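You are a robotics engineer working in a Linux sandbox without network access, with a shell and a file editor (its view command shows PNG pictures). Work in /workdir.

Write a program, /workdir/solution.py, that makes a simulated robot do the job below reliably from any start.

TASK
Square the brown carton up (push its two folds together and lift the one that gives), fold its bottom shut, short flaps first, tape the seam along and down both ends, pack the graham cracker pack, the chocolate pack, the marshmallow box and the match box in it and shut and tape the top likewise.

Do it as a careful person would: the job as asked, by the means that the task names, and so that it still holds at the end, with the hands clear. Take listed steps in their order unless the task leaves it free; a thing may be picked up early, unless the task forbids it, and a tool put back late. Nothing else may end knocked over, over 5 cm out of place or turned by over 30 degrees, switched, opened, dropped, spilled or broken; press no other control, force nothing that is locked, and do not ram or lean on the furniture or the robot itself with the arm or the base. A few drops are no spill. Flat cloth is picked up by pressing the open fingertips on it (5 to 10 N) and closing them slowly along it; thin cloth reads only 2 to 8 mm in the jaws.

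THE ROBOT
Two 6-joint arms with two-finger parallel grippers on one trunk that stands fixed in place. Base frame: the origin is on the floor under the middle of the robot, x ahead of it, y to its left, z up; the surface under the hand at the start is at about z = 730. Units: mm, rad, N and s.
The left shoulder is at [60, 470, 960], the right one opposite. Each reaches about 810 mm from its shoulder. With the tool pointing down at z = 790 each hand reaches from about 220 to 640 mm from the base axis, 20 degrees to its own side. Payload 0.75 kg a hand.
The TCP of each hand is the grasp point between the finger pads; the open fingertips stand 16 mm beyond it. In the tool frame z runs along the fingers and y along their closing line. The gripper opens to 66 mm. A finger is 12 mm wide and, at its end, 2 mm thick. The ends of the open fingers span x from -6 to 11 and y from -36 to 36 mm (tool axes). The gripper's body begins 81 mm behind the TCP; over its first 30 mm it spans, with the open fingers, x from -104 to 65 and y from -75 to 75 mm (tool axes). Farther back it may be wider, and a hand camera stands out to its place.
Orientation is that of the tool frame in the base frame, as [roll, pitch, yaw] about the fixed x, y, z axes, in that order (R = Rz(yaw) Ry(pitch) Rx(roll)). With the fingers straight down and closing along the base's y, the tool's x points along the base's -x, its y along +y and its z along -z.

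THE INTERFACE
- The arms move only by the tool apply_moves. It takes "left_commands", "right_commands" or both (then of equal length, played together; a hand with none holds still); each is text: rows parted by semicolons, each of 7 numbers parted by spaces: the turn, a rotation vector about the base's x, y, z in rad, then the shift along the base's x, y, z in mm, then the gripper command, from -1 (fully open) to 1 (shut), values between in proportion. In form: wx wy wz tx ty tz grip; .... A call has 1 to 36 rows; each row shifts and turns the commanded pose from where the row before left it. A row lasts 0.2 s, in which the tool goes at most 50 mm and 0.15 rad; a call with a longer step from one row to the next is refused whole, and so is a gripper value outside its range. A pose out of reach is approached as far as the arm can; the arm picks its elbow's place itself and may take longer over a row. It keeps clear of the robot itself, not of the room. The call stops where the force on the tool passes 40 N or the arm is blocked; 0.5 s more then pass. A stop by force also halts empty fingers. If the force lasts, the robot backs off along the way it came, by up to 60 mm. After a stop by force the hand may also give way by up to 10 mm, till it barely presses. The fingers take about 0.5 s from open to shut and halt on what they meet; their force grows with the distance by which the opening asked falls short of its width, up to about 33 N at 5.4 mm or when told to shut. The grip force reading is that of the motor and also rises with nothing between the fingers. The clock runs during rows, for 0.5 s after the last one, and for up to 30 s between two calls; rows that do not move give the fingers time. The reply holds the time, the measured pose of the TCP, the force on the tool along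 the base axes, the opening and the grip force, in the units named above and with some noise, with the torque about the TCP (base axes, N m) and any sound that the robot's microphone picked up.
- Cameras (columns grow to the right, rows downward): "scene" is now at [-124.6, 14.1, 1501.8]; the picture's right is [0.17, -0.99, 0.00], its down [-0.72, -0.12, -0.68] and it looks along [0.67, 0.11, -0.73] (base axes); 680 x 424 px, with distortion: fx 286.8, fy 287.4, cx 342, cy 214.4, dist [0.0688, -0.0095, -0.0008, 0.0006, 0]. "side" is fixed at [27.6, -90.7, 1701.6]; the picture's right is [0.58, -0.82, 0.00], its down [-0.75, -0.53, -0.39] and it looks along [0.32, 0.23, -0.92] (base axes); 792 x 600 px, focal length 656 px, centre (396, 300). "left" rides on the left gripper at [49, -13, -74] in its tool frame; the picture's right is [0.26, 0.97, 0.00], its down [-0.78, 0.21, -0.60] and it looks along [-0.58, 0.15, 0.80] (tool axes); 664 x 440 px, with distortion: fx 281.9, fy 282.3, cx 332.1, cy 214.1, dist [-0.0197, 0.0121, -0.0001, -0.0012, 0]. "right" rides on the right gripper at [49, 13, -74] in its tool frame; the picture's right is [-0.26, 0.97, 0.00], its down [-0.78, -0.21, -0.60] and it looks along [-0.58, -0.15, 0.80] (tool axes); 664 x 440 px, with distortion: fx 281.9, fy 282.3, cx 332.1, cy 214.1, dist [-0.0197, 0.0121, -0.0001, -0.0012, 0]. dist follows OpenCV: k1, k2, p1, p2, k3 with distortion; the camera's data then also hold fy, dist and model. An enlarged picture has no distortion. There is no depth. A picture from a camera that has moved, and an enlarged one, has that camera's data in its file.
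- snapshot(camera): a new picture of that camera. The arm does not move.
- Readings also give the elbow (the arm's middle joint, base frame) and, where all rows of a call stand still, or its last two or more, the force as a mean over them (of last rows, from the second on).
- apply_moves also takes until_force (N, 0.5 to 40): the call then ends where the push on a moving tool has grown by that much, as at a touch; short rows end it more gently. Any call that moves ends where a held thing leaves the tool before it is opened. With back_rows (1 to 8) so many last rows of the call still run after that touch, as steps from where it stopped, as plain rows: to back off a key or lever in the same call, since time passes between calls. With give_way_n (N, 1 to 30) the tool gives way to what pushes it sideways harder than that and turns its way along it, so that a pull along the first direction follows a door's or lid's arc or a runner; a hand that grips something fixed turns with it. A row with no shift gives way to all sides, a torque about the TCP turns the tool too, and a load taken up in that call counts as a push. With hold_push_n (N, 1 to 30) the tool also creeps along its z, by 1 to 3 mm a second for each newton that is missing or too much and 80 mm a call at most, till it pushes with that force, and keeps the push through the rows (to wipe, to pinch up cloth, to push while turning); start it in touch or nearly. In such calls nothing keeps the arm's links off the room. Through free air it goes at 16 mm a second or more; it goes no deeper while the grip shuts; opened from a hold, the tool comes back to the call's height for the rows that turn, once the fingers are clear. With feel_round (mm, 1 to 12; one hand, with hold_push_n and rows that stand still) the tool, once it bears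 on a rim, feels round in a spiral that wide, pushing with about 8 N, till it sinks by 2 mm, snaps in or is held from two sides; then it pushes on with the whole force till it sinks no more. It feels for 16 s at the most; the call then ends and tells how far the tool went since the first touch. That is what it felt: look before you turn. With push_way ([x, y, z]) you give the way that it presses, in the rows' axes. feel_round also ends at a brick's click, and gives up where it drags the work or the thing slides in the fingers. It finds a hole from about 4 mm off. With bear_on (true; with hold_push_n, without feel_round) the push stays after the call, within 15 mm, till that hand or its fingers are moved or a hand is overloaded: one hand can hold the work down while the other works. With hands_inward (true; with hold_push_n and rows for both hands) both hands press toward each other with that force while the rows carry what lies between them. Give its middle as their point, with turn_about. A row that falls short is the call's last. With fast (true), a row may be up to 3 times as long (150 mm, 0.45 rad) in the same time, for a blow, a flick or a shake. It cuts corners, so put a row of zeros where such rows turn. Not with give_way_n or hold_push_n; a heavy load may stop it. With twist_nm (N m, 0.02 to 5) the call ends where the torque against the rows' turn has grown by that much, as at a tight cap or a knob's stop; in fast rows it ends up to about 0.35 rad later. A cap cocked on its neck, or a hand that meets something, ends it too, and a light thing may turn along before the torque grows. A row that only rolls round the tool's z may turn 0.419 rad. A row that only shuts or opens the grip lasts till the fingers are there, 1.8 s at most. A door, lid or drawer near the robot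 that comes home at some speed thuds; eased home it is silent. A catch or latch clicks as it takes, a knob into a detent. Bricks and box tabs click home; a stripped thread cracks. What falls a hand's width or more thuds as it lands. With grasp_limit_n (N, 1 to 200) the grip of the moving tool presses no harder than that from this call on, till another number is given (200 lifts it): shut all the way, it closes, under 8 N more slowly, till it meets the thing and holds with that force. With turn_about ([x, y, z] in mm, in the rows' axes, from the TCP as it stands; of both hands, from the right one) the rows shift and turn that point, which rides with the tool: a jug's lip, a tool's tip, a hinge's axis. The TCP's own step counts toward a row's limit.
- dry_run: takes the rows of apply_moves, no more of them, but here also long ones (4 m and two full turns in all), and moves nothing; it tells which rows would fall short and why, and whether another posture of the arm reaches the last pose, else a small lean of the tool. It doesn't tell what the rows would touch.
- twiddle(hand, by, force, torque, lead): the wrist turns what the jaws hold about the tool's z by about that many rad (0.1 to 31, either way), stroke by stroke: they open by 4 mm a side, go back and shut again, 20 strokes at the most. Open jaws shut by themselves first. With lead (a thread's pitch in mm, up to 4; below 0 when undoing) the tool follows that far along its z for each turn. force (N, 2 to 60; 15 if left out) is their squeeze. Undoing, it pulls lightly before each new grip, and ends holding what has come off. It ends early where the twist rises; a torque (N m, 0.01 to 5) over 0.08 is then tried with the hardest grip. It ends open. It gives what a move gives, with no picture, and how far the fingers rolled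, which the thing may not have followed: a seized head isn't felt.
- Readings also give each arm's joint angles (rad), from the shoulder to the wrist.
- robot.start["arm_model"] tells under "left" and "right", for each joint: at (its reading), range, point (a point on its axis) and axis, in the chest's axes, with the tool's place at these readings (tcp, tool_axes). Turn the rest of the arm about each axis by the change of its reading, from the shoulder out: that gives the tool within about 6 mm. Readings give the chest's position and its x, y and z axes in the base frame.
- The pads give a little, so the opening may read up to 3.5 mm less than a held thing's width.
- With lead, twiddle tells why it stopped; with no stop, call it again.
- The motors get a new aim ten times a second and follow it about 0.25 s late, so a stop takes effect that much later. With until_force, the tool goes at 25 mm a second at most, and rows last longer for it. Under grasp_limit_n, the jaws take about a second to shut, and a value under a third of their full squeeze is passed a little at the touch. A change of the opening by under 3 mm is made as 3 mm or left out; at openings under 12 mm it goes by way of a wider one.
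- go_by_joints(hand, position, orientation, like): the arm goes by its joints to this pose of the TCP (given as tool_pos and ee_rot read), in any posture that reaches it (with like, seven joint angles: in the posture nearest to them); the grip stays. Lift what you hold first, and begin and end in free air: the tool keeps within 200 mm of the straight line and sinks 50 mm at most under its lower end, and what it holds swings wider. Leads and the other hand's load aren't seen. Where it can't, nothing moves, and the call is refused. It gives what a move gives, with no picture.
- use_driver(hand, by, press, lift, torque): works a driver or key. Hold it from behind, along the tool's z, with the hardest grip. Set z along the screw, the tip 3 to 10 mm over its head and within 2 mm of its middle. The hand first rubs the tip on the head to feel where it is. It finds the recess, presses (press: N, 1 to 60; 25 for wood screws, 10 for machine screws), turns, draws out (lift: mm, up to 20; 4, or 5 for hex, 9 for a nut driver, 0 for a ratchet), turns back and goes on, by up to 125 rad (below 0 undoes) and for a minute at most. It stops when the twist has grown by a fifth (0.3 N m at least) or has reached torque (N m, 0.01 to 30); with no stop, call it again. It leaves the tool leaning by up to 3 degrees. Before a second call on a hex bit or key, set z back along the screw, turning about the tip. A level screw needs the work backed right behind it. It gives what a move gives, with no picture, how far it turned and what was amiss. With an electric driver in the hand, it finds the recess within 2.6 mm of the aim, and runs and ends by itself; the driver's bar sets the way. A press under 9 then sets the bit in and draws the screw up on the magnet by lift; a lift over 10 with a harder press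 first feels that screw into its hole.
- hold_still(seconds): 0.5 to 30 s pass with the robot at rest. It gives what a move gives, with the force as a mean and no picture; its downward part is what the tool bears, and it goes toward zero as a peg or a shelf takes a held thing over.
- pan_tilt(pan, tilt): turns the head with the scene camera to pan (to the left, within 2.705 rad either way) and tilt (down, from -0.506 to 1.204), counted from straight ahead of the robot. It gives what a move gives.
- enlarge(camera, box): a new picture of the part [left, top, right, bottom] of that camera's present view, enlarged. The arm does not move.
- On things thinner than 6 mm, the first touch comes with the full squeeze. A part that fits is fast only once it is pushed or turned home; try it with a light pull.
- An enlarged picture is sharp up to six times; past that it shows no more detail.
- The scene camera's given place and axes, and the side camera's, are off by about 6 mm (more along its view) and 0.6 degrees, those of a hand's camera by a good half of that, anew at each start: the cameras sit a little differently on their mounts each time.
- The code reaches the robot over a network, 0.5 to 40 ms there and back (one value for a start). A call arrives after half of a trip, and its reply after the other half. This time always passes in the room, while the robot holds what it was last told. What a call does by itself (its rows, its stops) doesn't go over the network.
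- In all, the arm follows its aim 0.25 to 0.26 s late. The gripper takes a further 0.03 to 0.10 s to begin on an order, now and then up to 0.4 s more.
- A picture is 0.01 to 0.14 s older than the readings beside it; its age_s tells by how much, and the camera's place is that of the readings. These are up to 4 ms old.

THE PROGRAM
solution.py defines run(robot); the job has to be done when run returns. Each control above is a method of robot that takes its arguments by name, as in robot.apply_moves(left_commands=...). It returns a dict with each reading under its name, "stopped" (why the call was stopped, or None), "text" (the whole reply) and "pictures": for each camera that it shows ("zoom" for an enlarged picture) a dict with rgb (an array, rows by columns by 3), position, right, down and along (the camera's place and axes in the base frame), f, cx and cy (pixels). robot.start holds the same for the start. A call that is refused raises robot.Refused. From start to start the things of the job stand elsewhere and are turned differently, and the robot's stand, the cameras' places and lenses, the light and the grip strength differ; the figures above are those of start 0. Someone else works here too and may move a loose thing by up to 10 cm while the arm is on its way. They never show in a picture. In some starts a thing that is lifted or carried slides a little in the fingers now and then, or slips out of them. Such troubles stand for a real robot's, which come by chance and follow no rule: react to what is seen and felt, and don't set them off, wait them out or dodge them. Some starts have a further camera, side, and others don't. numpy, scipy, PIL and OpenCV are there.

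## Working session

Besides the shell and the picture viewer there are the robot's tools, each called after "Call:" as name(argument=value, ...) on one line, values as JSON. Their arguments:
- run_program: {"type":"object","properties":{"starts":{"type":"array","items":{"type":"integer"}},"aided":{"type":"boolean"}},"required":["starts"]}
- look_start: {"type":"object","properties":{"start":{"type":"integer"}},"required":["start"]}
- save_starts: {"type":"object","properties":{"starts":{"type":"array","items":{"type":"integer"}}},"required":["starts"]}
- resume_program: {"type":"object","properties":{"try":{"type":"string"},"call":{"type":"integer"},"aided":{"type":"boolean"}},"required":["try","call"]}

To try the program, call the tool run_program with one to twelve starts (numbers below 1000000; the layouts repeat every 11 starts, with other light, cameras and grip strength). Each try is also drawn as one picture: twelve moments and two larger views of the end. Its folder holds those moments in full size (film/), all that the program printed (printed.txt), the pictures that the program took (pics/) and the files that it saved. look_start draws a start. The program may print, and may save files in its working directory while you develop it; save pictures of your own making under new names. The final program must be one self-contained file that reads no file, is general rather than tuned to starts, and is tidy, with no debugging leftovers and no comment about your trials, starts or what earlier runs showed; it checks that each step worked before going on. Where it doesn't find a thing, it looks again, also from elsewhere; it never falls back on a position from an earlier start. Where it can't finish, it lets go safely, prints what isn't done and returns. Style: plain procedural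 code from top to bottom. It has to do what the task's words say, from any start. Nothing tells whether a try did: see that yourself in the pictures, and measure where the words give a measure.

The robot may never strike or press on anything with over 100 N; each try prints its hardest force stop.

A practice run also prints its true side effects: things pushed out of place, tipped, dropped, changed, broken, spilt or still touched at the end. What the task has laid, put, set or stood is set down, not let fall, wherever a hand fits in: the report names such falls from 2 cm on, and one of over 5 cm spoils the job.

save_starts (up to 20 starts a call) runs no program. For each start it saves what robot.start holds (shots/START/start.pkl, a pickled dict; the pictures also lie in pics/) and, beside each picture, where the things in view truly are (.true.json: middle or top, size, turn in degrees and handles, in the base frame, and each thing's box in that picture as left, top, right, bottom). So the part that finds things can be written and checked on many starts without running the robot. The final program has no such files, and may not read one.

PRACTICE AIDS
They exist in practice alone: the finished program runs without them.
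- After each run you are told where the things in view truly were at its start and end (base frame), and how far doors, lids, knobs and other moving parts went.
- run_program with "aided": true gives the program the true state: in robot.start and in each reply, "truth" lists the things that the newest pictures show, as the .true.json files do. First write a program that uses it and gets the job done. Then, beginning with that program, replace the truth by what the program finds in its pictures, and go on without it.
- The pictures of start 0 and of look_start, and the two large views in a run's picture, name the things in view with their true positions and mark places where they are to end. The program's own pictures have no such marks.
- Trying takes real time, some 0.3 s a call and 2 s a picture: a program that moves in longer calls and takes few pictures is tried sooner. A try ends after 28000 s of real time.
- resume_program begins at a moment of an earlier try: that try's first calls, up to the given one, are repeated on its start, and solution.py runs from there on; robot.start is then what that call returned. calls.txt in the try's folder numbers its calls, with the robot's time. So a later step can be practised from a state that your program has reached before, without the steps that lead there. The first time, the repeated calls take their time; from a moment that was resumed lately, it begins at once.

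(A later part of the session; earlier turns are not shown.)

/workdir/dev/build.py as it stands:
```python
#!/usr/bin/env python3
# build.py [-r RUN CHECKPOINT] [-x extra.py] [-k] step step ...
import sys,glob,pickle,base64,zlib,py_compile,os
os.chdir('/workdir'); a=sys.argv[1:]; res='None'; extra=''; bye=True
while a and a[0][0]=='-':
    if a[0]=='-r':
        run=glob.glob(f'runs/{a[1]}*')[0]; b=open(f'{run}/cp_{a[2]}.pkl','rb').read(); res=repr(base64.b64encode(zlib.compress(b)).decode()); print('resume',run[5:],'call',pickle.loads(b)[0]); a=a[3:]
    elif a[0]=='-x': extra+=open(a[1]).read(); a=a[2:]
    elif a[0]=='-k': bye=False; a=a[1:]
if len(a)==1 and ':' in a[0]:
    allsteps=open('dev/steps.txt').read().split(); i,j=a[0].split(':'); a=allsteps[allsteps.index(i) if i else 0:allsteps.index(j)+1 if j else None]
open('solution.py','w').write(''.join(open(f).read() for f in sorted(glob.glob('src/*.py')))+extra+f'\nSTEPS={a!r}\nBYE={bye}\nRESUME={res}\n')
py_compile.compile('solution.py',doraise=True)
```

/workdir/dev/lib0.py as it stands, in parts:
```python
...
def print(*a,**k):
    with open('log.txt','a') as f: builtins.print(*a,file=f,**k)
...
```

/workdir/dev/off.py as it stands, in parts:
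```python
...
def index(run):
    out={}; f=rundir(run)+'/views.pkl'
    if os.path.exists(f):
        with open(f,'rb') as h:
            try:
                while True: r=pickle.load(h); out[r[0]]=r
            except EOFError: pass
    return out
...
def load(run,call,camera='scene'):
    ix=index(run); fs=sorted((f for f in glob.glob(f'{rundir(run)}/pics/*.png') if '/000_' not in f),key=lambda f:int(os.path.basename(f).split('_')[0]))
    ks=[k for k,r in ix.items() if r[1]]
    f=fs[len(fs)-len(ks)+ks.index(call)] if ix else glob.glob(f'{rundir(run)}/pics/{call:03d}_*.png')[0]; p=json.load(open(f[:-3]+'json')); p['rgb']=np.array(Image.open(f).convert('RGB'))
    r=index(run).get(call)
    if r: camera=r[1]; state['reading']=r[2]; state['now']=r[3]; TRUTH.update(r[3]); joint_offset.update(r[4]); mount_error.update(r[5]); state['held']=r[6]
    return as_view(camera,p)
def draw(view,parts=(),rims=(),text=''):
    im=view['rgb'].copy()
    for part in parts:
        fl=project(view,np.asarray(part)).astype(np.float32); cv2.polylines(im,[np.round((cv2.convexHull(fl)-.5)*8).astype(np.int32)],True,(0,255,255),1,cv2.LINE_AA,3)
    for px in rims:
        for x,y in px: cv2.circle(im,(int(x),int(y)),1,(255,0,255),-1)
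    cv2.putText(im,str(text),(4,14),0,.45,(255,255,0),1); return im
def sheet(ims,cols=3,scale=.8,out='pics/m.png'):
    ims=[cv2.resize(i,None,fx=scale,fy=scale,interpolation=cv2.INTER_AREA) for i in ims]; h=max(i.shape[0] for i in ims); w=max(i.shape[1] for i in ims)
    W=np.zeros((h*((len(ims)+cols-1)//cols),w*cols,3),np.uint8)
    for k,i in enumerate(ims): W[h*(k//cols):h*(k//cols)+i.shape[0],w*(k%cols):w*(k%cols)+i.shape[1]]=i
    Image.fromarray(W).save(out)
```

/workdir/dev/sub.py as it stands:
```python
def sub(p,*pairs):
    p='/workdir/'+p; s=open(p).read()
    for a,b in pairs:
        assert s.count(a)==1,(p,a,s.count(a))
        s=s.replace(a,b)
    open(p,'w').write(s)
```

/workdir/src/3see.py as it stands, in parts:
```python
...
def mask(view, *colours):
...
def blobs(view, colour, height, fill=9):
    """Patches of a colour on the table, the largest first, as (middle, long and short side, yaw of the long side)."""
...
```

Call:
run_program(starts=[11,12,13,14], aided=true)

```text
start 11: the program ran to its end; ended at 1155 s after 673 calls; force stops 1, the hardest at 48 N; side effects: none; picture: runs/093_start11/film.png
truly, at the start (base frame, mm): brown carton middle [384.0, -29.0, 732.0], turned -94.0 degrees; graham cracker pack middle [295.0, 337.0, 750.0], turned -72.0 degrees; brown carton inside top [340.0, -26.0, 813.0], turned -94.0 degrees; chocolate pack middle [383.0, 172.0, 743.0], turned -79.0 degrees; marshmallow box middle [476.0, 308.0, 751.0], turned -150.0 degrees; match box middle [539.0, 140.0, 743.0], turned 140.0 degrees; brown carton front bottom flap middle [293.0, -23.0, 732.0], turned to 0.0 degrees (shut 90.0, open 0.0); brown carton left bottom flap middle [299.0, 12.0, 738.0], turned to 0.0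 degrees (shut 90.0, open 0.0); brown carton back bottom flap middle [282.0, -182.0, 741.0], turned to 0.0 degrees (shut 90.0, open 0.0); brown carton left wall middle [386.0, 6.0, 738.0], turned to 2.0 degrees (shut 90.0, open 0.0); brown carton back wall middle [373.0, -188.0, 741.0], turned to 178.0 degrees (shut 90.0, open 0.0); brown carton left top flap middle [474.0, 0.0, 738.0], turned to 0.0 degrees (shut 90.0, open 0.0); brown carton front top flap middle [475.0, -35.0, 732.0], turned to 0.0 degrees (shut 90.0, open 0.0); brown carton back top flap middle [464.0, -195.0, 741.0], turned to 0.0 degrees (shut 90.0, open 0.0)
truly, at the end (base frame, mm): brown carton middle [339.0, 145.0, 848.0], turned -89.0 degrees; graham cracker pack middle [295.0, 337.0, 750.0], turned -72.0 degrees; brown carton inside top [295.0, 63.0, 851.0], turned -89.0 degrees; chocolate pack middle [398.0, 387.0, 743.0], turned -90.0 degrees; marshmallow box middle [476.0, 308.0, 751.0], turned -150.0 degrees; match box middle [543.0, 226.0, 743.0], turned -179.0 degrees; red tape gun middle [469.0, -465.0, 759.0], turned 55.0 degrees
truly, parts that move: brown carton front bottom flap turns from 90 (shut) to 0 (open) degrees: 0 at the start, 0 to 90.3 on the way, 90.2 at the end; brown carton left bottom flap turns from 90 (shut) to 0 (open) degrees: 0 at the start, 0 to 143.6 on the way, 89.9 at the end; brown carton back bottom flap turns from 90 (shut) to 0 (open) degrees: 0 at the start, -14.2 to 90.3 on the way, 90.2 at the end; brown carton left wall turns from 90 (shut) to 0 (open) degrees: 2 at the start, 2 to 135 on the way, 88 at the end; brown carton back wall turns from 90 (shut) to 0 (open) degrees: 178 at the start, 45 to 178 on the way, 92 at the end; brown carton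 left top flap turns from 90 (shut) to 0 (open) degrees: 0 at the start, 0 to 0.1 on the way, 0.1 at the end; brown carton front top flap turns from 90 (shut) to 0 (open) degrees: 0 at the start, -4.9 to 1.9 on the way, 0.1 at the end; brown carton back top flap turns from 90 (shut) to 0 (open) degrees: 0 at the start, -1.9 to 6.5 on the way, 1.1 at the end
Taping again, as a part of the seam is bare.
Trying again, as a pose is out of reach.
Trying again, as a pose is out of reach.
Trying again, as a pose is out of reach.

start 12: the program ran to its end; ended at 1418 s after 827 calls; force stops 0; side effects: none; picture: runs/093_start12/film.png
truly, at the start (base frame, mm): brown carton middle [377.0, 23.0, 732.0], turned -57.0 degrees; graham cracker pack middle [358.0, 307.0, 750.0], turned 100.0 degrees; brown carton inside top [339.0, -1.0, 813.0], turned -57.0 degrees; chocolate pack middle [549.0, 248.0, 743.0], turned -86.0 degrees; marshmallow box middle [448.0, 300.0, 751.0], turned -83.0 degrees; match box middle [658.0, 205.0, 743.0], turned 140.0 degrees; brown carton left bottom flap middle [284.0, 5.0, 738.0], turned to 0.0 degrees (shut 90.0, open 0.0); brown carton front bottom flap middle [300.0, -26.0, 732.0], turned to 0.0 degrees (shut 90.0, open 0.0); brown carton left wall middle [358.0, 53.0, 738.0], turned to 2.0 degrees (shut 90.0, open 0.0); brown carton back bottom flap middle [387.0, -161.0, 741.0], turned to 0.0 degrees (shut 90.0, open 0.0); brown carton left top flap middle [431.0, 100.0, 738.0], turned to 0.0 degrees (shut 90.0, open 0.0); brown carton back wall middle [463.0, -111.0, 741.0], turned to 178.0 degrees (shut 90.0, open 0.0); brown carton front top flap middle [453.0, 73.0, 732.0], turned to 0.0 degrees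 (shut 90.0, open 0.0); brown carton back top flap middle [540.0, -62.0, 741.0], turned to 0.0 degrees (shut 90.0, open 0.0)
truly, at the end (base frame, mm): graham cracker pack middle [402.0, -126.0, 753.0], turned 79.0 degrees; brown carton inside top [402.0, -124.0, 738.0], turned -11.0 degrees; chocolate pack middle [334.0, -106.0, 750.0], turned -100.0 degrees; marshmallow box middle [403.0, -126.0, 794.0], turned -100.0 degrees; match box middle [474.0, -129.0, 750.0], turned 79.0 degrees; red tape gun middle [411.0, -371.0, 759.0], turned 14.0 degrees; brown carton back wall middle [388.0, -204.0, 782.0], turned to 90.6 degrees (shut 90.0, open 0.0)
truly, parts that move: brown carton left bottom flap turns from 90 (shut) to 0 (open) degrees: 0 at the start, 0 to 143.6 on the way, 89.7 at the end; brown carton front bottom flap turns from 90 (shut) to 0 (open) degrees: 0 at the start, 0 to 90.3 on the way, 90 at the end; brown carton left wall turns from 90 (shut) to 0 (open) degrees: 2 at the start, 2 to 135 on the way, 89.4 at the end; brown carton back bottom flap turns from 90 (shut) to 0 (open) degrees: 0 at the start, -13.7 to 90.3 on the way, 90 at the end; brown carton left top flap turns from 90 (shut) to 0 (open) degrees: 0 at the start, -0.2 to 142.4 on the way, 90 at the end; brown carton back wall turns from 90 (shut) to 0 (open) degrees: 178 at the start, 45 to 178 on the way, 90.6 at the end; brown carton front top flap turns from 90 (shut) to 0 (open) degrees: 0 at the start, -88.5 to 90.3 on the way, 90.2 at the end; brown carton back top flap turns from 90 (shut) to 0 (open) degrees: 0 at the start, -91.4 to 90.3 on the way, 90.3 at the end
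Taping again, as a thing is not where it was.

start 13: the program ran to its end; ended at 402 s after 255 calls; force stops 0; side effects: none; picture: runs/093_start13/film.png
truly, at the start (base frame, mm): brown carton middle [439.0, -80.0, 732.0], turned -119.0 degrees; graham cracker pack middle [489.0, 311.0, 750.0], turned 13.0 degrees; brown carton inside top [400.0, -59.0, 813.0], turned -119.0 degrees; chocolate pack middle [403.0, 165.0, 743.0], turned -96.0 degrees; marshmallow box middle [642.0, 262.0, 751.0], turned 76.0 degrees; match box middle [525.0, 90.0, 743.0], turned -6.0 degrees; brown carton front bottom flap middle [359.0, -36.0, 732.0], turned to 0.0 degrees (shut 90.0, open 0.0); brown carton left bottom flap middle [379.0, -7.0, 738.0], turned to 0.0 degrees (shut 90.0, open 0.0); brown carton back bottom flap middle [283.0, -177.0, 741.0], turned to 0.0 degrees (shut 90.0, open 0.0); brown carton left wall middle [456.0, -49.0, 738.0], turned to 2.0 degrees (shut 90.0, open 0.0); brown carton back wall middle [363.0, -221.0, 741.0], turned to 178.0 degrees (shut 90.0, open 0.0); brown carton right bottom flap middle [269.0, -210.0, 735.0], turned to -0.0 degrees (shut 90.0, open 0.0); brown carton front top flap middle [519.0, -124.0, 732.0], turned to 0.0 degrees (shut 90.0, open 0.0); brown carton left top flap middle [533.0, -91.0, 738.0], turned to 0.0 degrees (shut 90.0, open 0.0); brown carton back top flap middle [443.0, -264.0, 741.0], turned to 0.0 degrees (shut 90.0, open 0.0); red tape gun middle [464.0, -404.0, 759.0], turned 14.0 degrees
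truly, at the end (base frame, mm): brown carton middle [398.0, -59.0, 732.0], turned -92.0 degrees; graham cracker pack middle [489.0, 311.0, 750.0], turned 13.0 degrees; brown carton inside top [353.0, -58.0, 814.0], turned -92.0 degrees; chocolate pack middle [341.0, 233.0, 743.0], turned -90.0 degrees; marshmallow box middle [603.0, 411.0, 751.0], turned -1.0 degrees; match box middle [560.0, 190.0, 743.0], turned -1.0 degrees; red tape gun middle [470.0, -458.0, 759.0], turned 55.0 degrees; brown carton right bottom flap middle [304.0, -251.0, 735.0], turned to 0.0 degrees (shut 90.0, open 0.0); brown carton right wall middle [391.0, -255.0, 735.0], turned to 2.0 degrees (shut 90.0, open 0.0)
truly, parts that move: brown carton front bottom flap turns from 90 (shut) to 0 (open) degrees: 0 at the start, 0 to 0 on the way, -0 at the end; brown carton left bottom flap turns from 90 (shut) to 0 (open) degrees: 0 at the start, 0 to 0 on the way, 0 at the end; brown carton back bottom flap turns from 90 (shut) to 0 (open) degrees: 0 at the start, 0 to 0 on the way, 0 at the end; brown carton left wall turns from 90 (shut) to 0 (open) degrees: 2 at the start, 2 to 2 on the way, 2 at the end; brown carton back wall turns from 90 (shut) to 0 (open) degrees: 178 at the start, 178 to 178 on the way, 178 at the end; brown carton right bottom flap turns from 90 (shut) to 0 (open) degrees: -0 at the start, -0 to -0 on the way, 0 at the end; brown carton front top flap turns from 90 (shut) to 0 (open) degrees: 0 at the start, 0 to 0 on the way, -0 at the end; brown carton left top flap turns from 90 (shut) to 0 (open) degrees: 0 at the start, 0 to 0 on the way, 0 at the end

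start 14: the program ran to its end; ended at 15 s after 10 calls; force stops 0; side effects: none; picture: runs/093_start14/film.png
truly, at the start (base frame, mm): brown carton middle [389.0, -9.0, 732.0], turned -66.0 degrees; graham cracker pack middle [323.0, 296.0, 750.0], turned -99.0 degrees; brown carton inside top [348.0, -27.0, 813.0], turned -66.0 degrees; chocolate pack middle [413.0, 215.0, 743.0], turned -90.0 degrees; marshmallow box middle [534.0, 270.0, 751.0], turned -111.0 degrees; match box middle [585.0, 124.0, 743.0], turned 83.0 degrees; brown carton left bottom flap middle [295.0, -12.0, 738.0], turned to 0.0 degrees (shut 90.0, open 0.0); brown carton front bottom flap middle [305.0, -46.0, 732.0], turned to 0.0 degrees (shut 90.0, open 0.0); brown carton left wall middle [374.0, 23.0, 738.0], turned to 2.0 degrees (shut 90.0, open 0.0); brown carton back bottom flap middle [371.0, -192.0, 741.0], turned to 0.0 degrees (shut 90.0, open 0.0); brown carton left top flap middle [454.0, 59.0, 738.0], turned to 0.0 degrees (shut 90.0, open 0.0); brown carton back wall middle [454.0, -155.0, 741.0], turned to 178.0 degrees (shut 90.0, open 0.0); brown carton front top flap middle [472.0, 29.0, 732.0], turned to 0.0 degrees (shut 90.0, open 0.0); brown carton back top flap middle [538.0, -117.0, 741.0], turned to 0.0 degrees (shut 90.0, open 0.0)
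truly, at the end (base frame, mm): brown carton middle [389.0, -9.0, 732.0], turned -66.0 degrees; graham cracker pack middle [323.0, 296.0, 750.0], turned -99.0 degrees; brown carton inside top [348.0, -27.0, 813.0], turned -66.0 degrees; chocolate pack middle [413.0, 215.0, 743.0], turned -90.0 degrees; marshmallow box middle [534.0, 270.0, 751.0], turned -111.0 degrees; match box middle [585.0, 124.0, 743.0], turned 83.0 degrees
truly, parts that move: brown carton left bottom flap turns from 90 (shut) to 0 (open) degrees: 0 at the start, 0 to 0 on the way, 0 at the end; brown carton front bottom flap turns from 90 (shut) to 0 (open) degrees: 0 at the start, 0 to 0 on the way, 0 at the end; brown carton left wall turns from 90 (shut) to 0 (open) degrees: 2 at the start, 2 to 2 on the way, 2 at the end; brown carton back bottom flap turns from 90 (shut) to 0 (open) degrees: 0 at the start, 0 to 0 on the way, 0 at the end; brown carton left top flap turns from 90 (shut) to 0 (open) degrees: 0 at the start, 0 to 0 on the way, 0 at the end; brown carton back wall turns from 90 (shut) to 0 (open) degrees: 178 at the start, 178 to 178 on the way, 178 at the end; brown carton front top flap turns from 90 (shut) to 0 (open) degrees: 0 at the start, 0 to 0 on the way, 0 at the end; brown carton back top flap turns from 90 (shut) to 0 (open) degrees: 0 at the start, 0 to 0 on the way, 0 at the end
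```

```bash
cd /workdir; for R in $(ls -d runs/* | tail -4); do echo $R; grep -E "^==|TROUBLE|FAILED|STOP" $R/log.txt | cut -c1-200 | tail -12; done
```

```text
runs/093_start11
== square call 151 t 231.2
== stand_up call 279 t 421.3
== fold_flaps call 294 t 459.3
== tape_seam call 342 t 577.2
   TROUBLE Trouble('a part of the seam is bare') need:115
== turn_over call 572 t 980.0
== pack call 630 t 1101.0
   TROUBLE Trouble('a pose is out of reach') need:115 < travel:395 < bring_box:1115 < flare:1441
   STOP stopped in row 5 (right hand): the force on the tool passed its limit at 48 N (the readings are from after the stop); the commanded pose is now the measured one [[0.86, 0.74, 0.75, -0.01, 1.51
   TROUBLE Trouble('a pose is out of reach') need:115 < travel:395 < bring_box:1115 < flare:1441
   TROUBLE Trouble('a pose is out of reach') need:115 < travel:395 < bring_box:1115 < flare:1441
FAILED Trouble('a pose is out of reach') need:115 < travel:395 < bring_box:1115 < flare:1441 < insist:643 < pack:1532 < <module>:1
runs/093_start12
== stand_up call 198 t 327.4
== fold_flaps call 212 t 363.9
== tape_seam call 258 t 478.9
   TROUBLE Trouble('a thing is not where it was') need:115 < take:764 < lift_gun:1209 < lay_strip:1353
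== turn_over call 374 t 678.2
   STOP ["right hand out of reach, approached as far as the arm can: row 9 (row 9: the arm would meet the robot's body; short by 10.0 mm and 0.0 rad)"] [[-1.14, 0.4, 2.18, 2.07, 0.64, 0.31], [1.15, 0.
   STOP ["right hand out of reach, approached as far as the arm can: row 1 (row 1: the arm would meet the robot's body; short by 5.0 mm and 0.017 rad)"] [[-1.15, 0.41, 2.17, 2.06, 0.65, 0.31], [1.15, 
== pack call 445 t 808.7
== fold_flaps(*[]) call 627 t 1048.2
== tape_seam(*[]) call 689 t 1189.8
== tidy_up call 796 t 1384.2
== end call 826 t 1415.0
runs/093_start13
== survey call 2 t 1.5
== make_room call 53 t 109.1
== square call 186 t 280.4
FAILED Trouble('the flat carton does not follow the fingers') drag:912 < square:955 < <module>:1
runs/093_start14
== survey call 2 t 1.6
FAILED Trouble('the flat carton is not in sight') find_flat:663 < survey:673 < <module>:1
```

```bash
cd /workdir
python3 - <<'E'
exec(open('dev/off.py').read())
ix=index('093_start14'); print([(k,r[1]) for k,r in ix.items()])
ks=[k for k,r in ix.items() if r[1]]
v=load('093_start14',ks[1]); print(balance)
print(blobs(v,'card',8,fill=5)[:3])
m=np.dstack([mask(v,'card')*255,mask(v,'table')*255,mask(v,'paper')*255]).astype(np.uint8)
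sheet([v['rgb'],m],2,1.1)
print(np.percentile(v['hsv'][170:260,280:380].reshape(-1,3),[5,50,95],axis=0)*[1,100,100])
E
```

```text
[(7, 'scene'), (8, 'scene'), (9, 'scene')]
{'scene': (array([1. , 1. , 1.1], dtype=float32), np.float32(0.3456128))}
[(array([404., -51.]), 790.0, 396.0, 90.0), (array([ 714.9, -361.3]), 70.93562316894531, 30.82542610168457, 158.19859313964844), (array([ 793., -220.]), 88.0, 10.0, 90.0)]
[[28.2 42.1 46.5]
 [29.  43.7 53.3]
 [29.7 45.4 57. ]]
```

View /workdir/pics/m.png

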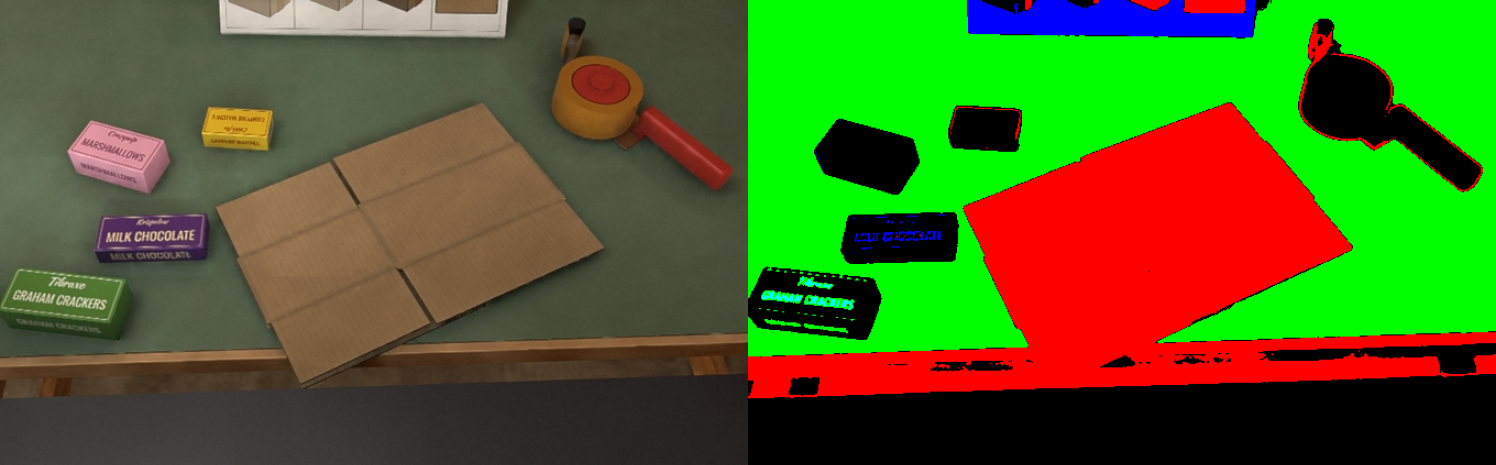

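```bash
cd /workdir; sed -n '/== square/,$p' runs/093_start13/log.txt | cut -c1-220; echo; sed -n '/== square/,/== stand_up/p' runs/093_start11/log.txt | cut -c1-220;  echo; sed -n '/== square/,/== stand_up/p' runs/093_start12/log.txt | cut -c1-220; grep calibrated runs/093*/log.txt | cut -c1-260
```

```text
== square call 186 t 280.4
   flat [ 492.6   20.5 -118.6] [ 494.8   20.6 -119.    -1.     0. ]
   on it l tip[476.1 -11.9 743. ] err[ 0.2 -1.6  7. ] F[-6.  8.  5.] gap0 r tip[ 341.7 -260.7  740.2] err[4.8 4.1 6.2] F[-8. -8. 20.] gap0
   dragged l tip[385.4  18.1 743.6] err[ 0.4 -1.9  7.6] F[ 6. -7. -1.] gap0 r tip[ 387.  -267.1  740. ] err[2.  2.9 6. ] F[-9. -3. 16.] gap0
   flat [419.1  51.5 -96.9] [420.   52.1 -97.   -1.    0. ]
   on it l tip[414.   15.8 742.4] err[-0.9 -1.   6.4] F[-3.  5.  8.] gap0 r tip[ 380.  -270.4  739.4] err[0.  0.7 7.4] F[-10.  -9.  24.] gap0
   dragged l tip[388.1  20.1 742.9] err[3.1 0.1 6.9] F[ 7. -6.  0.] gap0 r tip[ 388.7 -267.4  739.4] err[3.7 2.6 7.4] F[-6. -5. 15.] gap0
   flat [401.2  57.9 -91.9] [402.   57.9 -92.   -1.    0. ]
   on it l tip[398.6  22.  742.7] err[-1.4 -0.9  6.7] F[-2.  5.  8.] gap0 r tip[ 389.6 -267.7  739.1] err[-0.6 -0.8  7.1] F[-12. -10.  23.] gap0
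   dragged l tip[388.1  19.9 743. ] err[ 3.1 -0.1  7. ] F[ 7. -6.  0.] gap0 r tip[ 391.9 -267.4  739.7] err[6.9 2.6 7.7] F[6. 2. 4.] gap0
   flat [398.1  57.8 -91.3] [399.  57. -91.  -1.   0.]
   on it l tip[392.9  23.2 742.3] err[-4.5  0.4  6.3] F[-6.  9. 11.] gap0 r tip[ 392.2 -267.2  739.3] err[ 1.2 -0.1  7.3] F[-10. -10.  25.] gap0
   dragged l tip[387.   21.3 743.2] err[2.  1.3 7.2] F[ 7. -7. -2.] gap0 r tip[ 392.3 -267.3  739.7] err[7.3 2.7 7.7] F[5. 2. 4.] gap0
FAILED Trouble('the flat carton does not follow the fingers') drag:912 < square:955 < <module>:1
   T failed C[398, -59, 732] yaw-92 tilt0

== square call 151 t 231.2
   flat [393.2  90.  -93.8] [392.   85.7 -94.   -1.    0. ]
   on it l tip[389.2  52.8 740.5] err[-1.7 -2.3  6.5] F[-6. 10. 11.] gap0 r tip[ 370.5 -235.   740.4] err[-1.3 -0.7  6.4] F[-10.  -9.  23.] gap0
   dragged l tip[385.8  19.1 737.7] err[ 0.8 -0.9  3.7] F[-5.  7.  5.] gap0 r tip[ 388.8 -264.6  742.7] err[3.8 5.4 8.7] F[3. 5. 5.] gap0
   flat [382.8  58.2 -88.8] [382.  57. -89.  -1.   0.]
   table l tip[385.3  68.7 732.4] err[ 2.8 -2.5  4.4] F[-4.  3.  4.] gap0 r tip[ 394.2 -313.8  744.7] err[3.2 0.9 4.7] F[-9. -6. 16.] gap66
   folds l tip[386.4  68.3 732.2] err[ 3.9 -2.9  4.2] F[-3.  4.  6.] gap0 r tip[ 394.8 -299.5  754.7] err[ 4.3 -4.8  0. ] F[-4. -7.  4.] gap66
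   height 10.0 span 398.0
   24 l tip[390.1  70.1 732.6] err[7.3 9.8 4.6] F[ 1. 11.  6.] gap0 r tip[ 402.7 -292.9  805.8] err[  8.5 -20.   -2.6] F[  0. -20.  -2.] gap66
   span -0.4
   flat [386.8  60.2 -89.1] [385.  59. -89.  -1.   0.]
   table l tip[388.3  69.4 732.3] err[ 1.6 -3.8  4.3] F[-3.  3.  4.] gap0 r tip[ 395.6 -312.9  744.8] err[ 3.2 -0.   4.8] F[-12.  -7.  23.] gap66
   folds l tip[389.   69.1 732. ] err[ 2.3 -4.1  4. ] F[-2.  5.  6.] gap0 r tip[ 395.6 -298.5  752.6] err[ 3.5 -5.7 -0.6] F[-5. -9.  5.] gap66
   height 7.9 span 397.7
   24 l tip[394.6  72.1 732.2] err[7.7 9.9 4.2] F[ 2. 10.  5.] gap0 r tip[ 403.  -291.2  803.3] err[  7.8 -19.2  -3.1] F[  0. -20.  -2.] gap66
   span -0.3
   flat [393.5  65.2 -90.1] [392.  61. -90.  -1.   0.]
   table l tip[396.2  77.4 728.5] err[ 2.6 -0.8  4.5] F[-7.  7. 10.] gap0 r tip[ 393.4 -307.   744.6] err[0.5 0.9 4.6] F[-15.  -8.  25.] gap66
   folds l tip[397.8  75.9 729.1] err[ 4.3 -2.3  5.1] F[-4.  5.  9.] gap0 r tip[ 397.6 -292.6  755.7] err[ 4.7 -4.7 -0.4] F[-3. -7.  3.] gap66
   height 11.1 span 398.6
   24 l tip[401.5  76.  729.2] err[8.  8.8 5.2] F[4. 8. 4.] gap0 r tip[ 405.3 -280.3  808.3] err[  7.7 -14.3  -1.1] F[ -0. -14.  -1.] gap66
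   span -6.9
   90 l tip[398.9  78.3 729.8] err[5.4 5.1 2.4] F[1. 6. 7.] gap0 r tip[ 402.8 -130.5  907.6] err[ 5.   2.1 14.6] F[-5. -3. 15.] gap65
   135 l tip[395.5 248.5 945. ] err[1.7 0.3 1. ] F[ 1. -1. -2.] gap0 r tip[401.7 -20.6 860.6] err[ 3.7 -0.6  5.6] F[-4. -6.  6.] gap66
   tube [395.7  67.3 -89.1  91.9] [1.1 2.2 0.4 0.8] 106 221 true [394.  63. -89.  -1.   0.]
== stand_up call 279 t 421.3

== square call 120 t 189.8
   flat [311.7 121.1 -57.5] [314.4 119.4 -57.   -1.    0. ]
   on it l tip[331.6  87.5 735.9] err[ 1.1 -4.1  7.9] F[-8. 10. 14.] gap0 r tip[ 488.9 -151.6  742.7] err[2.7 1.5 6.7] F[-5. -6. 10.] gap0
   dragged l tip[389.   17.4 735.9] err[ 4.  -2.6  7.9] F[-4.  6. 10.] gap0 r tip[ 391.9 -267.   743.7] err[6.9 3.  7.7] F[6. 3. 3.] gap0
   flat [382.1  57.6 -85.5] [384.   57.6 -85.   -1.    0. ]
   on it l tip[386.5  20.8 740.9] err[ 1.6 -1.9  6.9] F[-5.  7. 10.] gap0 r tip[ 409.6 -266.1  740.4] err[2.  0.3 6.4] F[-8. -8. 20.] gap0
   dragged l tip[388.5  19.3 738.1] err[ 3.5 -0.7  4.1] F[-2.  5.  3.] gap0 r tip[ 393.8 -267.7  742.7] err[8.8 2.3 8.7] F[6. 2. 4.] gap0
   flat [388.4  54.5 -89.3] [390.  57. -89.  -1.   0.]
   table l tip[391.2  64.2 727.7] err[ 2.9 -3.3  5.7] F[-5.  6.  9.] gap0 r tip[ 395.5 -318.9  745.1] err[ 2.9 -0.3  5.2] F[-12.  -6.  19.] gap65
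   folds l tip[391.9  63.5 727.8] err[ 3.7 -4.   5.8] F[-4.  6. 10.] gap0 r tip[ 395.3 -299.2  754.2] err[ 2.9 -5.6 -1. ] F[-5. -9.  5.] gap66
   height 9.0 span 392.8
   24 l tip[397.3  64.4 727.4] err[8.9 7.9 5.4] F[2. 9. 3.] gap0 r tip[ 402.4 -286.2  807.8] err[  7.4 -13.7  -0.2] F[ -0. -14.   1.] gap66
   span -6.5
   90 l tip[395.4  68.1 728.4] err[7.1 5.6 3. ] F[0. 6. 3.] gap0 r tip[ 397.7 -135.7  907.8] err[ 4.2  3.5 16.2] F[-4. -4. 16.] gap65
   135 l tip[389.9 239.3 943.3] err[3.6 1.8 1.3] F[ 1. -1. -2.] gap0 r tip[395.4 -26.2 861.3] err[3.3 0.4 7.7] F[-5. -7.  9.] gap66
   tube [393.4  60.4 -88.6  92.1] [1.3 2.  0.4 0.7] 139 226 true [397.  60. -89.  -1.   0.]
== stand_up call 198 t 327.4
runs/093_start11/log.txt:calibrated 21 2351 flat [393.7  89.9 -93.8] offsets [-0.4  0.6 -0.3  2.9  0.4 -3.2  0.6  0.4 -0.5  0.3 -1.4  1.3] scene [-1.1 -2.   5.7] [ 0.3 -0.3  0. ]
runs/093_start12/log.txt:calibrated 21 2011 flat [314.  119.8 -57.9] offsets [ 0.2  0.2  0.4 -1.9 -2.  -8.9 -0.9  0.1 -0.4  3.1  1.5  2.9] scene [ 0.5 -0.8 -2.4] [0.1 0.1 0.2]
runs/093_start13/log.txt:calibrated 21 1862 flat [ 492.2   20.6 -118.5] offsets [ 0.1  0.2  0.1 -0.   0.   3.5 -0.7 -0.1  0.1  1.9  0.3 -1.7] scene [ 2.   1.1 -4.1] [-0.2  0.5 -0.1]
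```

```bash
cd /workdir; sed -n '/== stand_up/,$p' runs/093_start11/log.txt | cut -c1-200
```

```text
== stand_up call 279 t 421.3
   stood r tip[ 315.7 -103.7  960.5] err[-0.3  1.1  3.5] F[ 1.  2. 17.] gap2
== fold_flaps call 294 t 459.3
   box [372.1 -49.6 -44.6] [0.9 0.6 0.5] 205 498 3 true [371. -51.] -45 
   bent l tip[312.4  13.  884.7] err[ 7.9 -4.2 15.3] F[ 12. -14.   4.] gap0 r tip[ 431.2 -105.1  878.9] err[-8.4 11.2  9.5] F[-11.   2.   9.] gap0
   box [371.5 -48.5 -43.9] [0.7 0.6 0.5] 165 427 2 true [371. -49.] -45 
   pinched r tip[ 313.8 -108.6  959.6] err[-1.1 -1.2 -0.4] F[ 3.  3. -0.] gap2
   box [ 363.2 -124.6  -11.7] [0.7 0.5 0.3] 154 433 1 true [ 363. -126.] -12 rbf=86
   30 l tip[397.1 -73.4 966.6] err[9.4 6.8 2.2] F[-1. 10.  2.] gap0 r tip[ 371.7 -177.7  965.4] err[ 3.5 -2.9  1. ] F[-4. -7.  3.] gap0
   90 l tip[ 389.2 -106.6  923.2] err[ 7.3  1.9 11.1] F[ 4. -0.  7.] gap0 r tip[ 376.  -143.8  920. ] err[2.  2.9 7.9] F[ 1. -0. 10.] gap0
   held l tip[ 316.7 -120.4  918.5] err[-2.5 -5.  20. ] F[-2.  2. 16.] gap66
   T held C[376, -56, 861] yaw168 tilt90 rbf=90 fbf=90 bbf=90 lbf=90 ftf=-5 lw=90 btf=6
== tape_seam call 342 t 577.2
   locate scene red [ 466.7 -459.8   57.5] [0.4 0.4 0.4] 407 [94.  1.]
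   locate right red [ 472.9 -450.2   55.5] [0.4 0.4 0.2] 284 [75.  1.]
   locate right red [ 467.6 -458.6   55.7] [0.3 0.3 0.2] 166 [75.  1.]
   locate right red [ 469.7 -456.1   55.6] [0.4 0.3 0.2] 205 [76.  0.]
   took r tip[ 453.5 -516.6  746.1] err[ 2.8 -0.9  1.1] F[-0.  0.  0.] gap22
   gun [ 469.7 -456.1   55.6] ([462.0, -465.0, 759.0], 56.0, 0)
   swung 1.5 score 59
   box [ 361.1 -134.9  -12.1] [0.9 0.6 0.4] 106 499 0 true [ 360. -137.] -12 bbf=90 fbf=90 ftf=-5 lbf=90 lw=90 rbf=90 rw=90
    sighted read 125 6 42 p80 true None tq 0.20 gap 21.6
    press 3 read 119 -6 -55 p83 true None tq -0.58 gap 22.1 rip
    up read 116 -8 -7 p83 true 128 -0 -5 p78 tq -0.74 gap 22.3 rip
   swung -0.8 score 63
   box [ 361.5 -134.6  -12.2] [0.9 0.7 0.4] 93 467 1 true [ 360. -137.] -12 bbf=90 fbf=90 ftf=-5 lbf=90 lw=90 rbf=90 rw=90
    sighted read 124 6 39 p80 true None tq 0.06 gap 21.6
    down -1 read 97 2 9 p78 true None tq 0.27 gap 21.6 rip
    top read 50 1 9 p74 true 47 -4 11 p74 tq -0.10 gap 21.6 rip, rip, rip
   box [ 363.2 -128.9  -11.8] [0.6 0.5 0.3] 155 493 1 true [ 361. -132.] -12 bbf=90 btf=3 fbf=90 lbf=90 lw=90 rbf=90 rw=90
    top read -107 -1 4 p62 true -98 -4 12 p59 tq -0.70 gap 22.1 rip, rip, rip, rip, rip, rip rip, rip
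   holding l tip[ 391.3 -140.2  919.6] err[-1.3 -5.1 23.1] F[ 1. -1. 12.] gap66
    press 5 read -122 3 -2 p23 true None tq 0.82 gap 22.3 rip
    down read -117 2 -41 p23 true -133 -0 -58 p30 tq 0.68 gap 23.0
   box [ 363.9 -125.1  -11.8] [0.7 0.7 0.4] 142 486 1 true [ 362. -128.] -12 bbf=90 rbf=90
   tape [90 83 80 81 79 80 78 76 76 77 73 76 74 75 72 75 71 74 72 76 73 74 77 75 76 73 75 76 78 76 77 77 75 73 79 73 78 74 77 74 76 73 75 71 73 73 74 71 72 76 72 75 74 73 73 74 78]
   tape [41 96 92 87 84 31  0  1  1  1  0]
   tape [19  9  9  9 10  9  7  9  7  9 10]
   TROUBLE Trouble('a part of the seam is bare') need:115
   T trouble C[379, -48, 861] yaw168 tilt90 bbf=90 rbf=90 snap
   box [ 363.6 -125.8  -11.9] [0.7 0.5 0.3] 148 487 1 true [ 362. -128.] -12 bbf=90 rbf=90
   holding l tip[ 316.2 -122.7  918.8] err[-3.4 -6.1 22.3] F[-3.  0. 17.] gap66
   locate scene red [ 471.9 -458.4   57. ] [0.4 0.4 0.4] 408 [94.  1.]
   locate right red [ 478.4 -449.4   55.1] [0.4 0.4 0.2] 289 [76.  0.]
   locate right red [ 474.2 -455.4   55.4] [0.4 0.3 0.2] 226 [75.  0.]
   locate right red [ 474.8 -454.8   55.3] [0.3 0.3 0.2] 225 [78.  1.]
   took r tip[ 454.9 -514.5  745.8] err[-0.5 -0.1  0.8] F[ 3. -1.  1.] gap22
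   gun [ 474.8 -454.8   55.3] ([468.0, -464.0, 759.0], 55.0, 0)
   swung 2.0 score 60
   box [ 362.1 -132.6  -11.9] [1.  1.  0.7] 108 493 0 true [ 361. -134.] -12 bbf=90 fbf=90 ftf=-3 lbf=90 lw=89 rbf=90 rw=89
    sighted read 125 -1 41 p80 true None tq 0.11 gap 21.6
    press 5 read 115 -8 -54 p83 true None tq -0.61 gap 22.3 rip
    up read 109 -8 -8 p83 true 128 -5 -6 p77 tq -0.87 gap 23.0 rip, rip
   swung 0.2 score 63
   box [ 362.4 -132.3  -12.1] [0.9 0.8 0.5] 83 407 1 true [ 361. -134.] -12 bbf=90 fbf=90 ftf=-3 lbf=90 lw=89 rbf=90 rw=89
    sighted read 122 6 39 p80 true None tq 0.25 gap 21.6
    down -1 read 97 3 11 p78 true None tq 0.20 gap 21.6 rip
    top read 53 0 11 p73 true 53 -9 12 p73 tq -0.18 gap 21.6 rip, rip, rip
   box [ 363.7 -128.   -11.9] [0.7 0.6 0.4] 123 418 1 true [ 362. -130.] -12 bbf=90 fbf=90 lbf=90 lw=89 rbf=90 rw=89
    top read -106 -2 4 p62 true -97 -9 11 p59 tq -0.68 gap 22.3 rip, rip, rip, rip, rip rip, rip
   holding l tip[ 391.7 -137.6  919.6] err[-1.4 -3.4 23.1] F[ 2. -2. 13.] gap66 rip
    press 5 read -122 2 -2 p23 true None tq 0.80 gap 22.5 rip
    down read -117 3 -39 p23 true -134 -1 -58 p31 tq 1.00 gap 23.2 rip
   box [ 363.9 -126.9  -11.8] [0.7 0.5 0.4] 146 479 1 true [ 362. -130.] -12 bbf=90 lbf=90 rbf=90
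   tape [90 85 82 81 78 77 74 77 76 77 74 76 74 76 69 74 72 75 74 75 71 74 75 74 77 75 74 75 76 74 76 74 76 74 76 74 77 74 78 75 77 73 76 73 73 73 76 73 74 72 74 75 75 74 71 77 78]
   tape [37 78 78 72 71 68 71 79 78 78 78]
   tape [45 14  9  9 11  9 11 11 13 12 12]
== turn_over call 572 t 980.0
   box [ 363.8 -127.7  -12.1] [0.7 0.7 0.4] 132 477 1 true [ 362. -130.] -12 bbf=90 lbf=90 rbf=90
   part 0.2 78 1.1
   part 0.5 78.5 -0.1
   part 0.8 78.5 0.0
   part 1.0 78.5 0.4
   box [336.9  -1.   -0.4] [0.6 0.4 0.4] 302 477 0 true [341.  -4.] 89 
   part 0.2 78 0.8
   part 0.5 78.4 -0.5
   part 0.8 78.2 0.4
   part 1.0 78.4 0.1
== pack call 630 t 1101.0
   box [427.3  -4.5  -1.4] [0.9 0.8 0.5] 131 483 0 true [314.  -3.] -90 
   pinched r tip[425.5 -86.5 881.4] err[ 0.2 -0.3  0.4] F[-0. -0. -2.] gap0 snap
   box [411.2  55.7   6.2] [1.1 0.6 0.4] 125 496 1 true [301.  42.] -88 
   TROUBLE Trouble('a pose is out of reach') need:115 < travel:395 < bring_box:1115 < flare:1441
   T trouble C[342, 126, 848] yaw-88 tilt89
   box [415.   48.    2.4] [0.7 0.7 0.4] 121 393 0 true [301.  42.] -88 
   STOP stopped in row 5 (right hand): the force on the tool passed its limit at 48 N (the readings are from after the stop); the commanded pose is now the measured one [[0.86, 0.74, 0.75, -0.01, 1.51
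   pinched r tip[437.1 -37.6 953.9] err[-0.4 -0.5 -0. ] F[3. 5. 2.] gap0
   box [409.4  68.9   1.3] [0.7 0.6 0.4] 142 498 1 true [295.  63.] -89 
   TROUBLE Trouble('a pose is out of reach') need:115 < travel:395 < bring_box:1115 < flare:1441
   T trouble C[339, 145, 848] yaw-89 tilt88
   box [409.4  68.9   1.3] [0.8 0.7 0.5] 103 382 1 true [295.  63.] -89 
   TROUBLE Trouble('a pose is out of reach') need:115 < travel:395 < bring_box:1115 < flare:1441
   T trouble C[339, 145, 848] yaw-89 tilt88
   box [409.   69.1   1.5] [1.  0.6 0.5] 105 380 1 true [295.  63.] -89 
FAILED Trouble('a pose is out of reach') need:115 < travel:395 < bring_box:1115 < flare:1441 < insist:643 < pack:1532 < <module>:1
   T failed C[339, 145, 848] yaw-89 tilt88
```

```bash
cd /workdir; sed -n '/== stand_up/,/== pack/p' runs/093_start12/log.txt | cut -c1-200
```

```text
== stand_up call 198 t 327.4
   stood r tip[ 315.5 -102.8  959.8] err[-0.6  2.2  2.8] F[ 2.  1. 16.] gap3
== fold_flaps call 212 t 363.9
   box [377.9 -51.1 -46.1] [0.7 0.5 0.4] 187 449 2 true [379. -50.] -45 
   bent l tip[322.9  13.6 884.4] err[10.8 -3.7 15.1] F[ 12. -14.   3.] gap0 r tip[ 435.  -105.5  880.5] err[-8.7 14.1 11.2] F[-12.   2.  10.] gap0
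   box [378.6 -49.7 -45.3] [0.7 0.5 0.4] 181 433 1 true [380. -49.] -45 
   pinched r tip[ 320.  -107.7  959.5] err[-0.5 -0.6 -0.5] F[3. 4. 0.] gap3
   box [ 363.1 -124.4  -12.3] [0.6 0.5 0.3] 182 420 0 true [ 366. -123.] -12 rbf=86
   30 l tip[398.1 -74.4 968. ] err[10.1  6.   3.6] F[-2. 10.  2.] gap0 r tip[ 371.6 -178.1  963.6] err[ 4.2 -3.4 -0.8] F[-4. -8.  3.] gap0
   90 l tip[ 388.9 -107.   923.9] err[ 7.1  1.5 11.8] F[ 3. -0.  7.] gap0 r tip[ 375.7 -143.5  920.1] err[2.1 3.1 8. ] F[-0. -1. 13.] gap0
   held l tip[ 319.9 -118.   917.1] err[ 0.8 -3.3 18.6] F[-2.  3. 15.] gap66
   T held C[381, -48, 861] yaw168 tilt90 rbf=90 fbf=90 bbf=90 lbf=90 ftf=-3 lw=90 btf=4
== tape_seam call 258 t 478.9
   locate scene red [ 462.9 -464.6   56.9] [0.4 0.4 0.3] 401 [95.  1.]
   locate right red [ 465.6 -458.6   54.9] [0.4 0.4 0.2] 298 [80.  1.]
   locate right red [ 462.4 -459.9   52.9] [1.8 0.8 3.1] 125 [53. 23.]
   TROUBLE Trouble('a thing is not where it was') need:115 < take:764 < lift_gun:1209 < lay_strip:1353
   T trouble C[382, -49, 861] yaw168 tilt90 rbf=90 fbf=90 bbf=90 lbf=90 ftf=-3 lw=89
   locate scene red [ 460.6 -463.7   53.4] [0.4 0.4 0.3] 407 [88.  2.]
   locate right red [ 465.6 -459.    54.9] [0.3 0.4 0.2] 283 [79.  1.]
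   locate right red [ 466.1 -458.5   55. ] [0.4 0.4 0.2] 234 [80.  0.]
   took r tip[ 445.  -517.9  745.7] err[-1.4  0.1  0.7] F[ 2. -0. -1.] gap22
   gun [ 466.1 -458.5   55. ] ([467.0, -466.0, 759.0], 56.0, 0)
   swung 2.2 score 55
   box [ 361.1 -131.2  -12.7] [0.7 0.6 0.3] 136 477 1 true [ 365. -129.] -12 bbf=90 fbf=90 ftf=-3 lbf=90 lw=89 rbf=90 rw=89
    sighted read 124 -2 40 p80 true None tq 0.20 gap 21.8
    press 4 read 118 -4 -53 p83 true None tq -0.60 gap 22.1 rip
    up read 111 -7 -9 p83 true 133 7 -6 p78 tq -0.63 gap 22.7 rip, rip
   swung -0.5 score 55
   box [ 361.2 -131.3  -12.7] [0.6 0.5 0.3] 151 463 1 true [ 365. -129.] -12 bbf=90 fbf=90 ftf=-3 lbf=90 lw=89 rbf=90 rw=89
    sighted read 121 10 38 p81 true None tq 0.23 gap 21.8
    down -4 read 99 2 10 p78 true None tq 0.21 gap 21.8 rip
    top read 52 4 8 p73 true 57 -3 12 p73 tq -0.22 gap 21.8 rip, rip, rip
   box [ 362.7 -126.2  -12.1] [0.7 0.5 0.4] 154 381 1 true [ 365. -126.] -12 bbf=90 btf=2 fbf=90 lbf=90 lw=89 rbf=90 rw=89
    top read -109 0 1 p62 true -91 -2 11 p57 tq -0.71 gap 22.7 rip, rip, rip, rip, rip rip, rip
   holding l tip[ 393.  -135.4  917.5] err[ 0.9 -2.8 21. ] F[ 1.  1. 12.] gap66 rip
    press 6 read -121 2 -1 p24 true None tq 0.81 gap 22.4 rip
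    down read -115 4 -37 p24 true -129 1 -55 p31 tq 0.80 gap 23.2 rip
   box [ 363.2 -125.4  -12.8] [0.6 0.5 0.4] 161 477 1 true [ 366. -125.] -12 bbf=90 lbf=90 rbf=90
   tape [100  87  86  81  82  81  82  80  80  78  79  81  82  81  78  80  80  81  80  80  79  81  77  78  76  79  75  78  75  76  77  78  77  77  75  75  77  74  73  73  77  72  75  72  77  71  77  75
  82  81  70]
   tape [81 78 79 76 72 73 81 80 79 79 78]
   tape [25 11  9 12 10 12 15 16 16 18 20]
== turn_over call 374 t 678.2
   box [ 363.2 -125.2  -12.4] [0.6 0.6 0.4] 153 477 1 true [ 366. -125.] -12 bbf=90 lbf=90 rbf=90
   part 0.2 74 3.9
   part 0.5 75.9 -0.0
   part 0.8 75.9 0.0
   part 1.0 75.9 -0.2
   box [318.    0.7  -0.5] [0.7 0.4 0.3] 258 381 0 true [326.   1.] -90 
   part 0.2 74 2.4
   part 0.5 75.2 0.1
   part 0.8 75.2 1.4
   part 1.0 75.9 0.2
   STOP ["right hand out of reach, approached as far as the arm can: row 9 (row 9: the arm would meet the robot's body; short by 10.0 mm and 0.0 rad)"] [[-1.14, 0.4, 2.18, 2.07, 0.64, 0.31], [1.15, 0.
   STOP ["right hand out of reach, approached as far as the arm can: row 1 (row 1: the arm would meet the robot's body; short by 5.0 mm and 0.017 rad)"] [[-1.15, 0.41, 2.17, 2.06, 0.65, 0.31], [1.15, 
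== pack call 445 t 808.7
```

```bash
cd /workdir; python3 - <<'E'
exec(open('dev/off.py').read())
ims=[]
for run,sel in (('093_start11',lambda k:k>=435 and k<=460 or 560<k<650),('093_start12',lambda k:368<k<376 or 400<k<450)):
    ix=index(run); ks=[k for k,r in ix.items() if r[1] and sel(k)]; print(ks)
    for k in ks: ims.append(draw(load(run,k),text=f'{run[-2:]} {k}'))
sheet(ims[:20],5,0.5)
E
ls runs/093_start11/film | head -20
```

```text
[437, 450, 451, 453, 455, 456, 460, 568, 569, 571, 573, 601, 631, 645, 647, 649]
[370, 371, 373, 375, 408, 446]
00_0s.png
01_43s.png
02_85s.png
03_145s.png
04_227s.png
05_320s.png
06_507s.png
07_647s.png
08_752s.png
09_875s.png
10_969s.png
11_1155s.png
```

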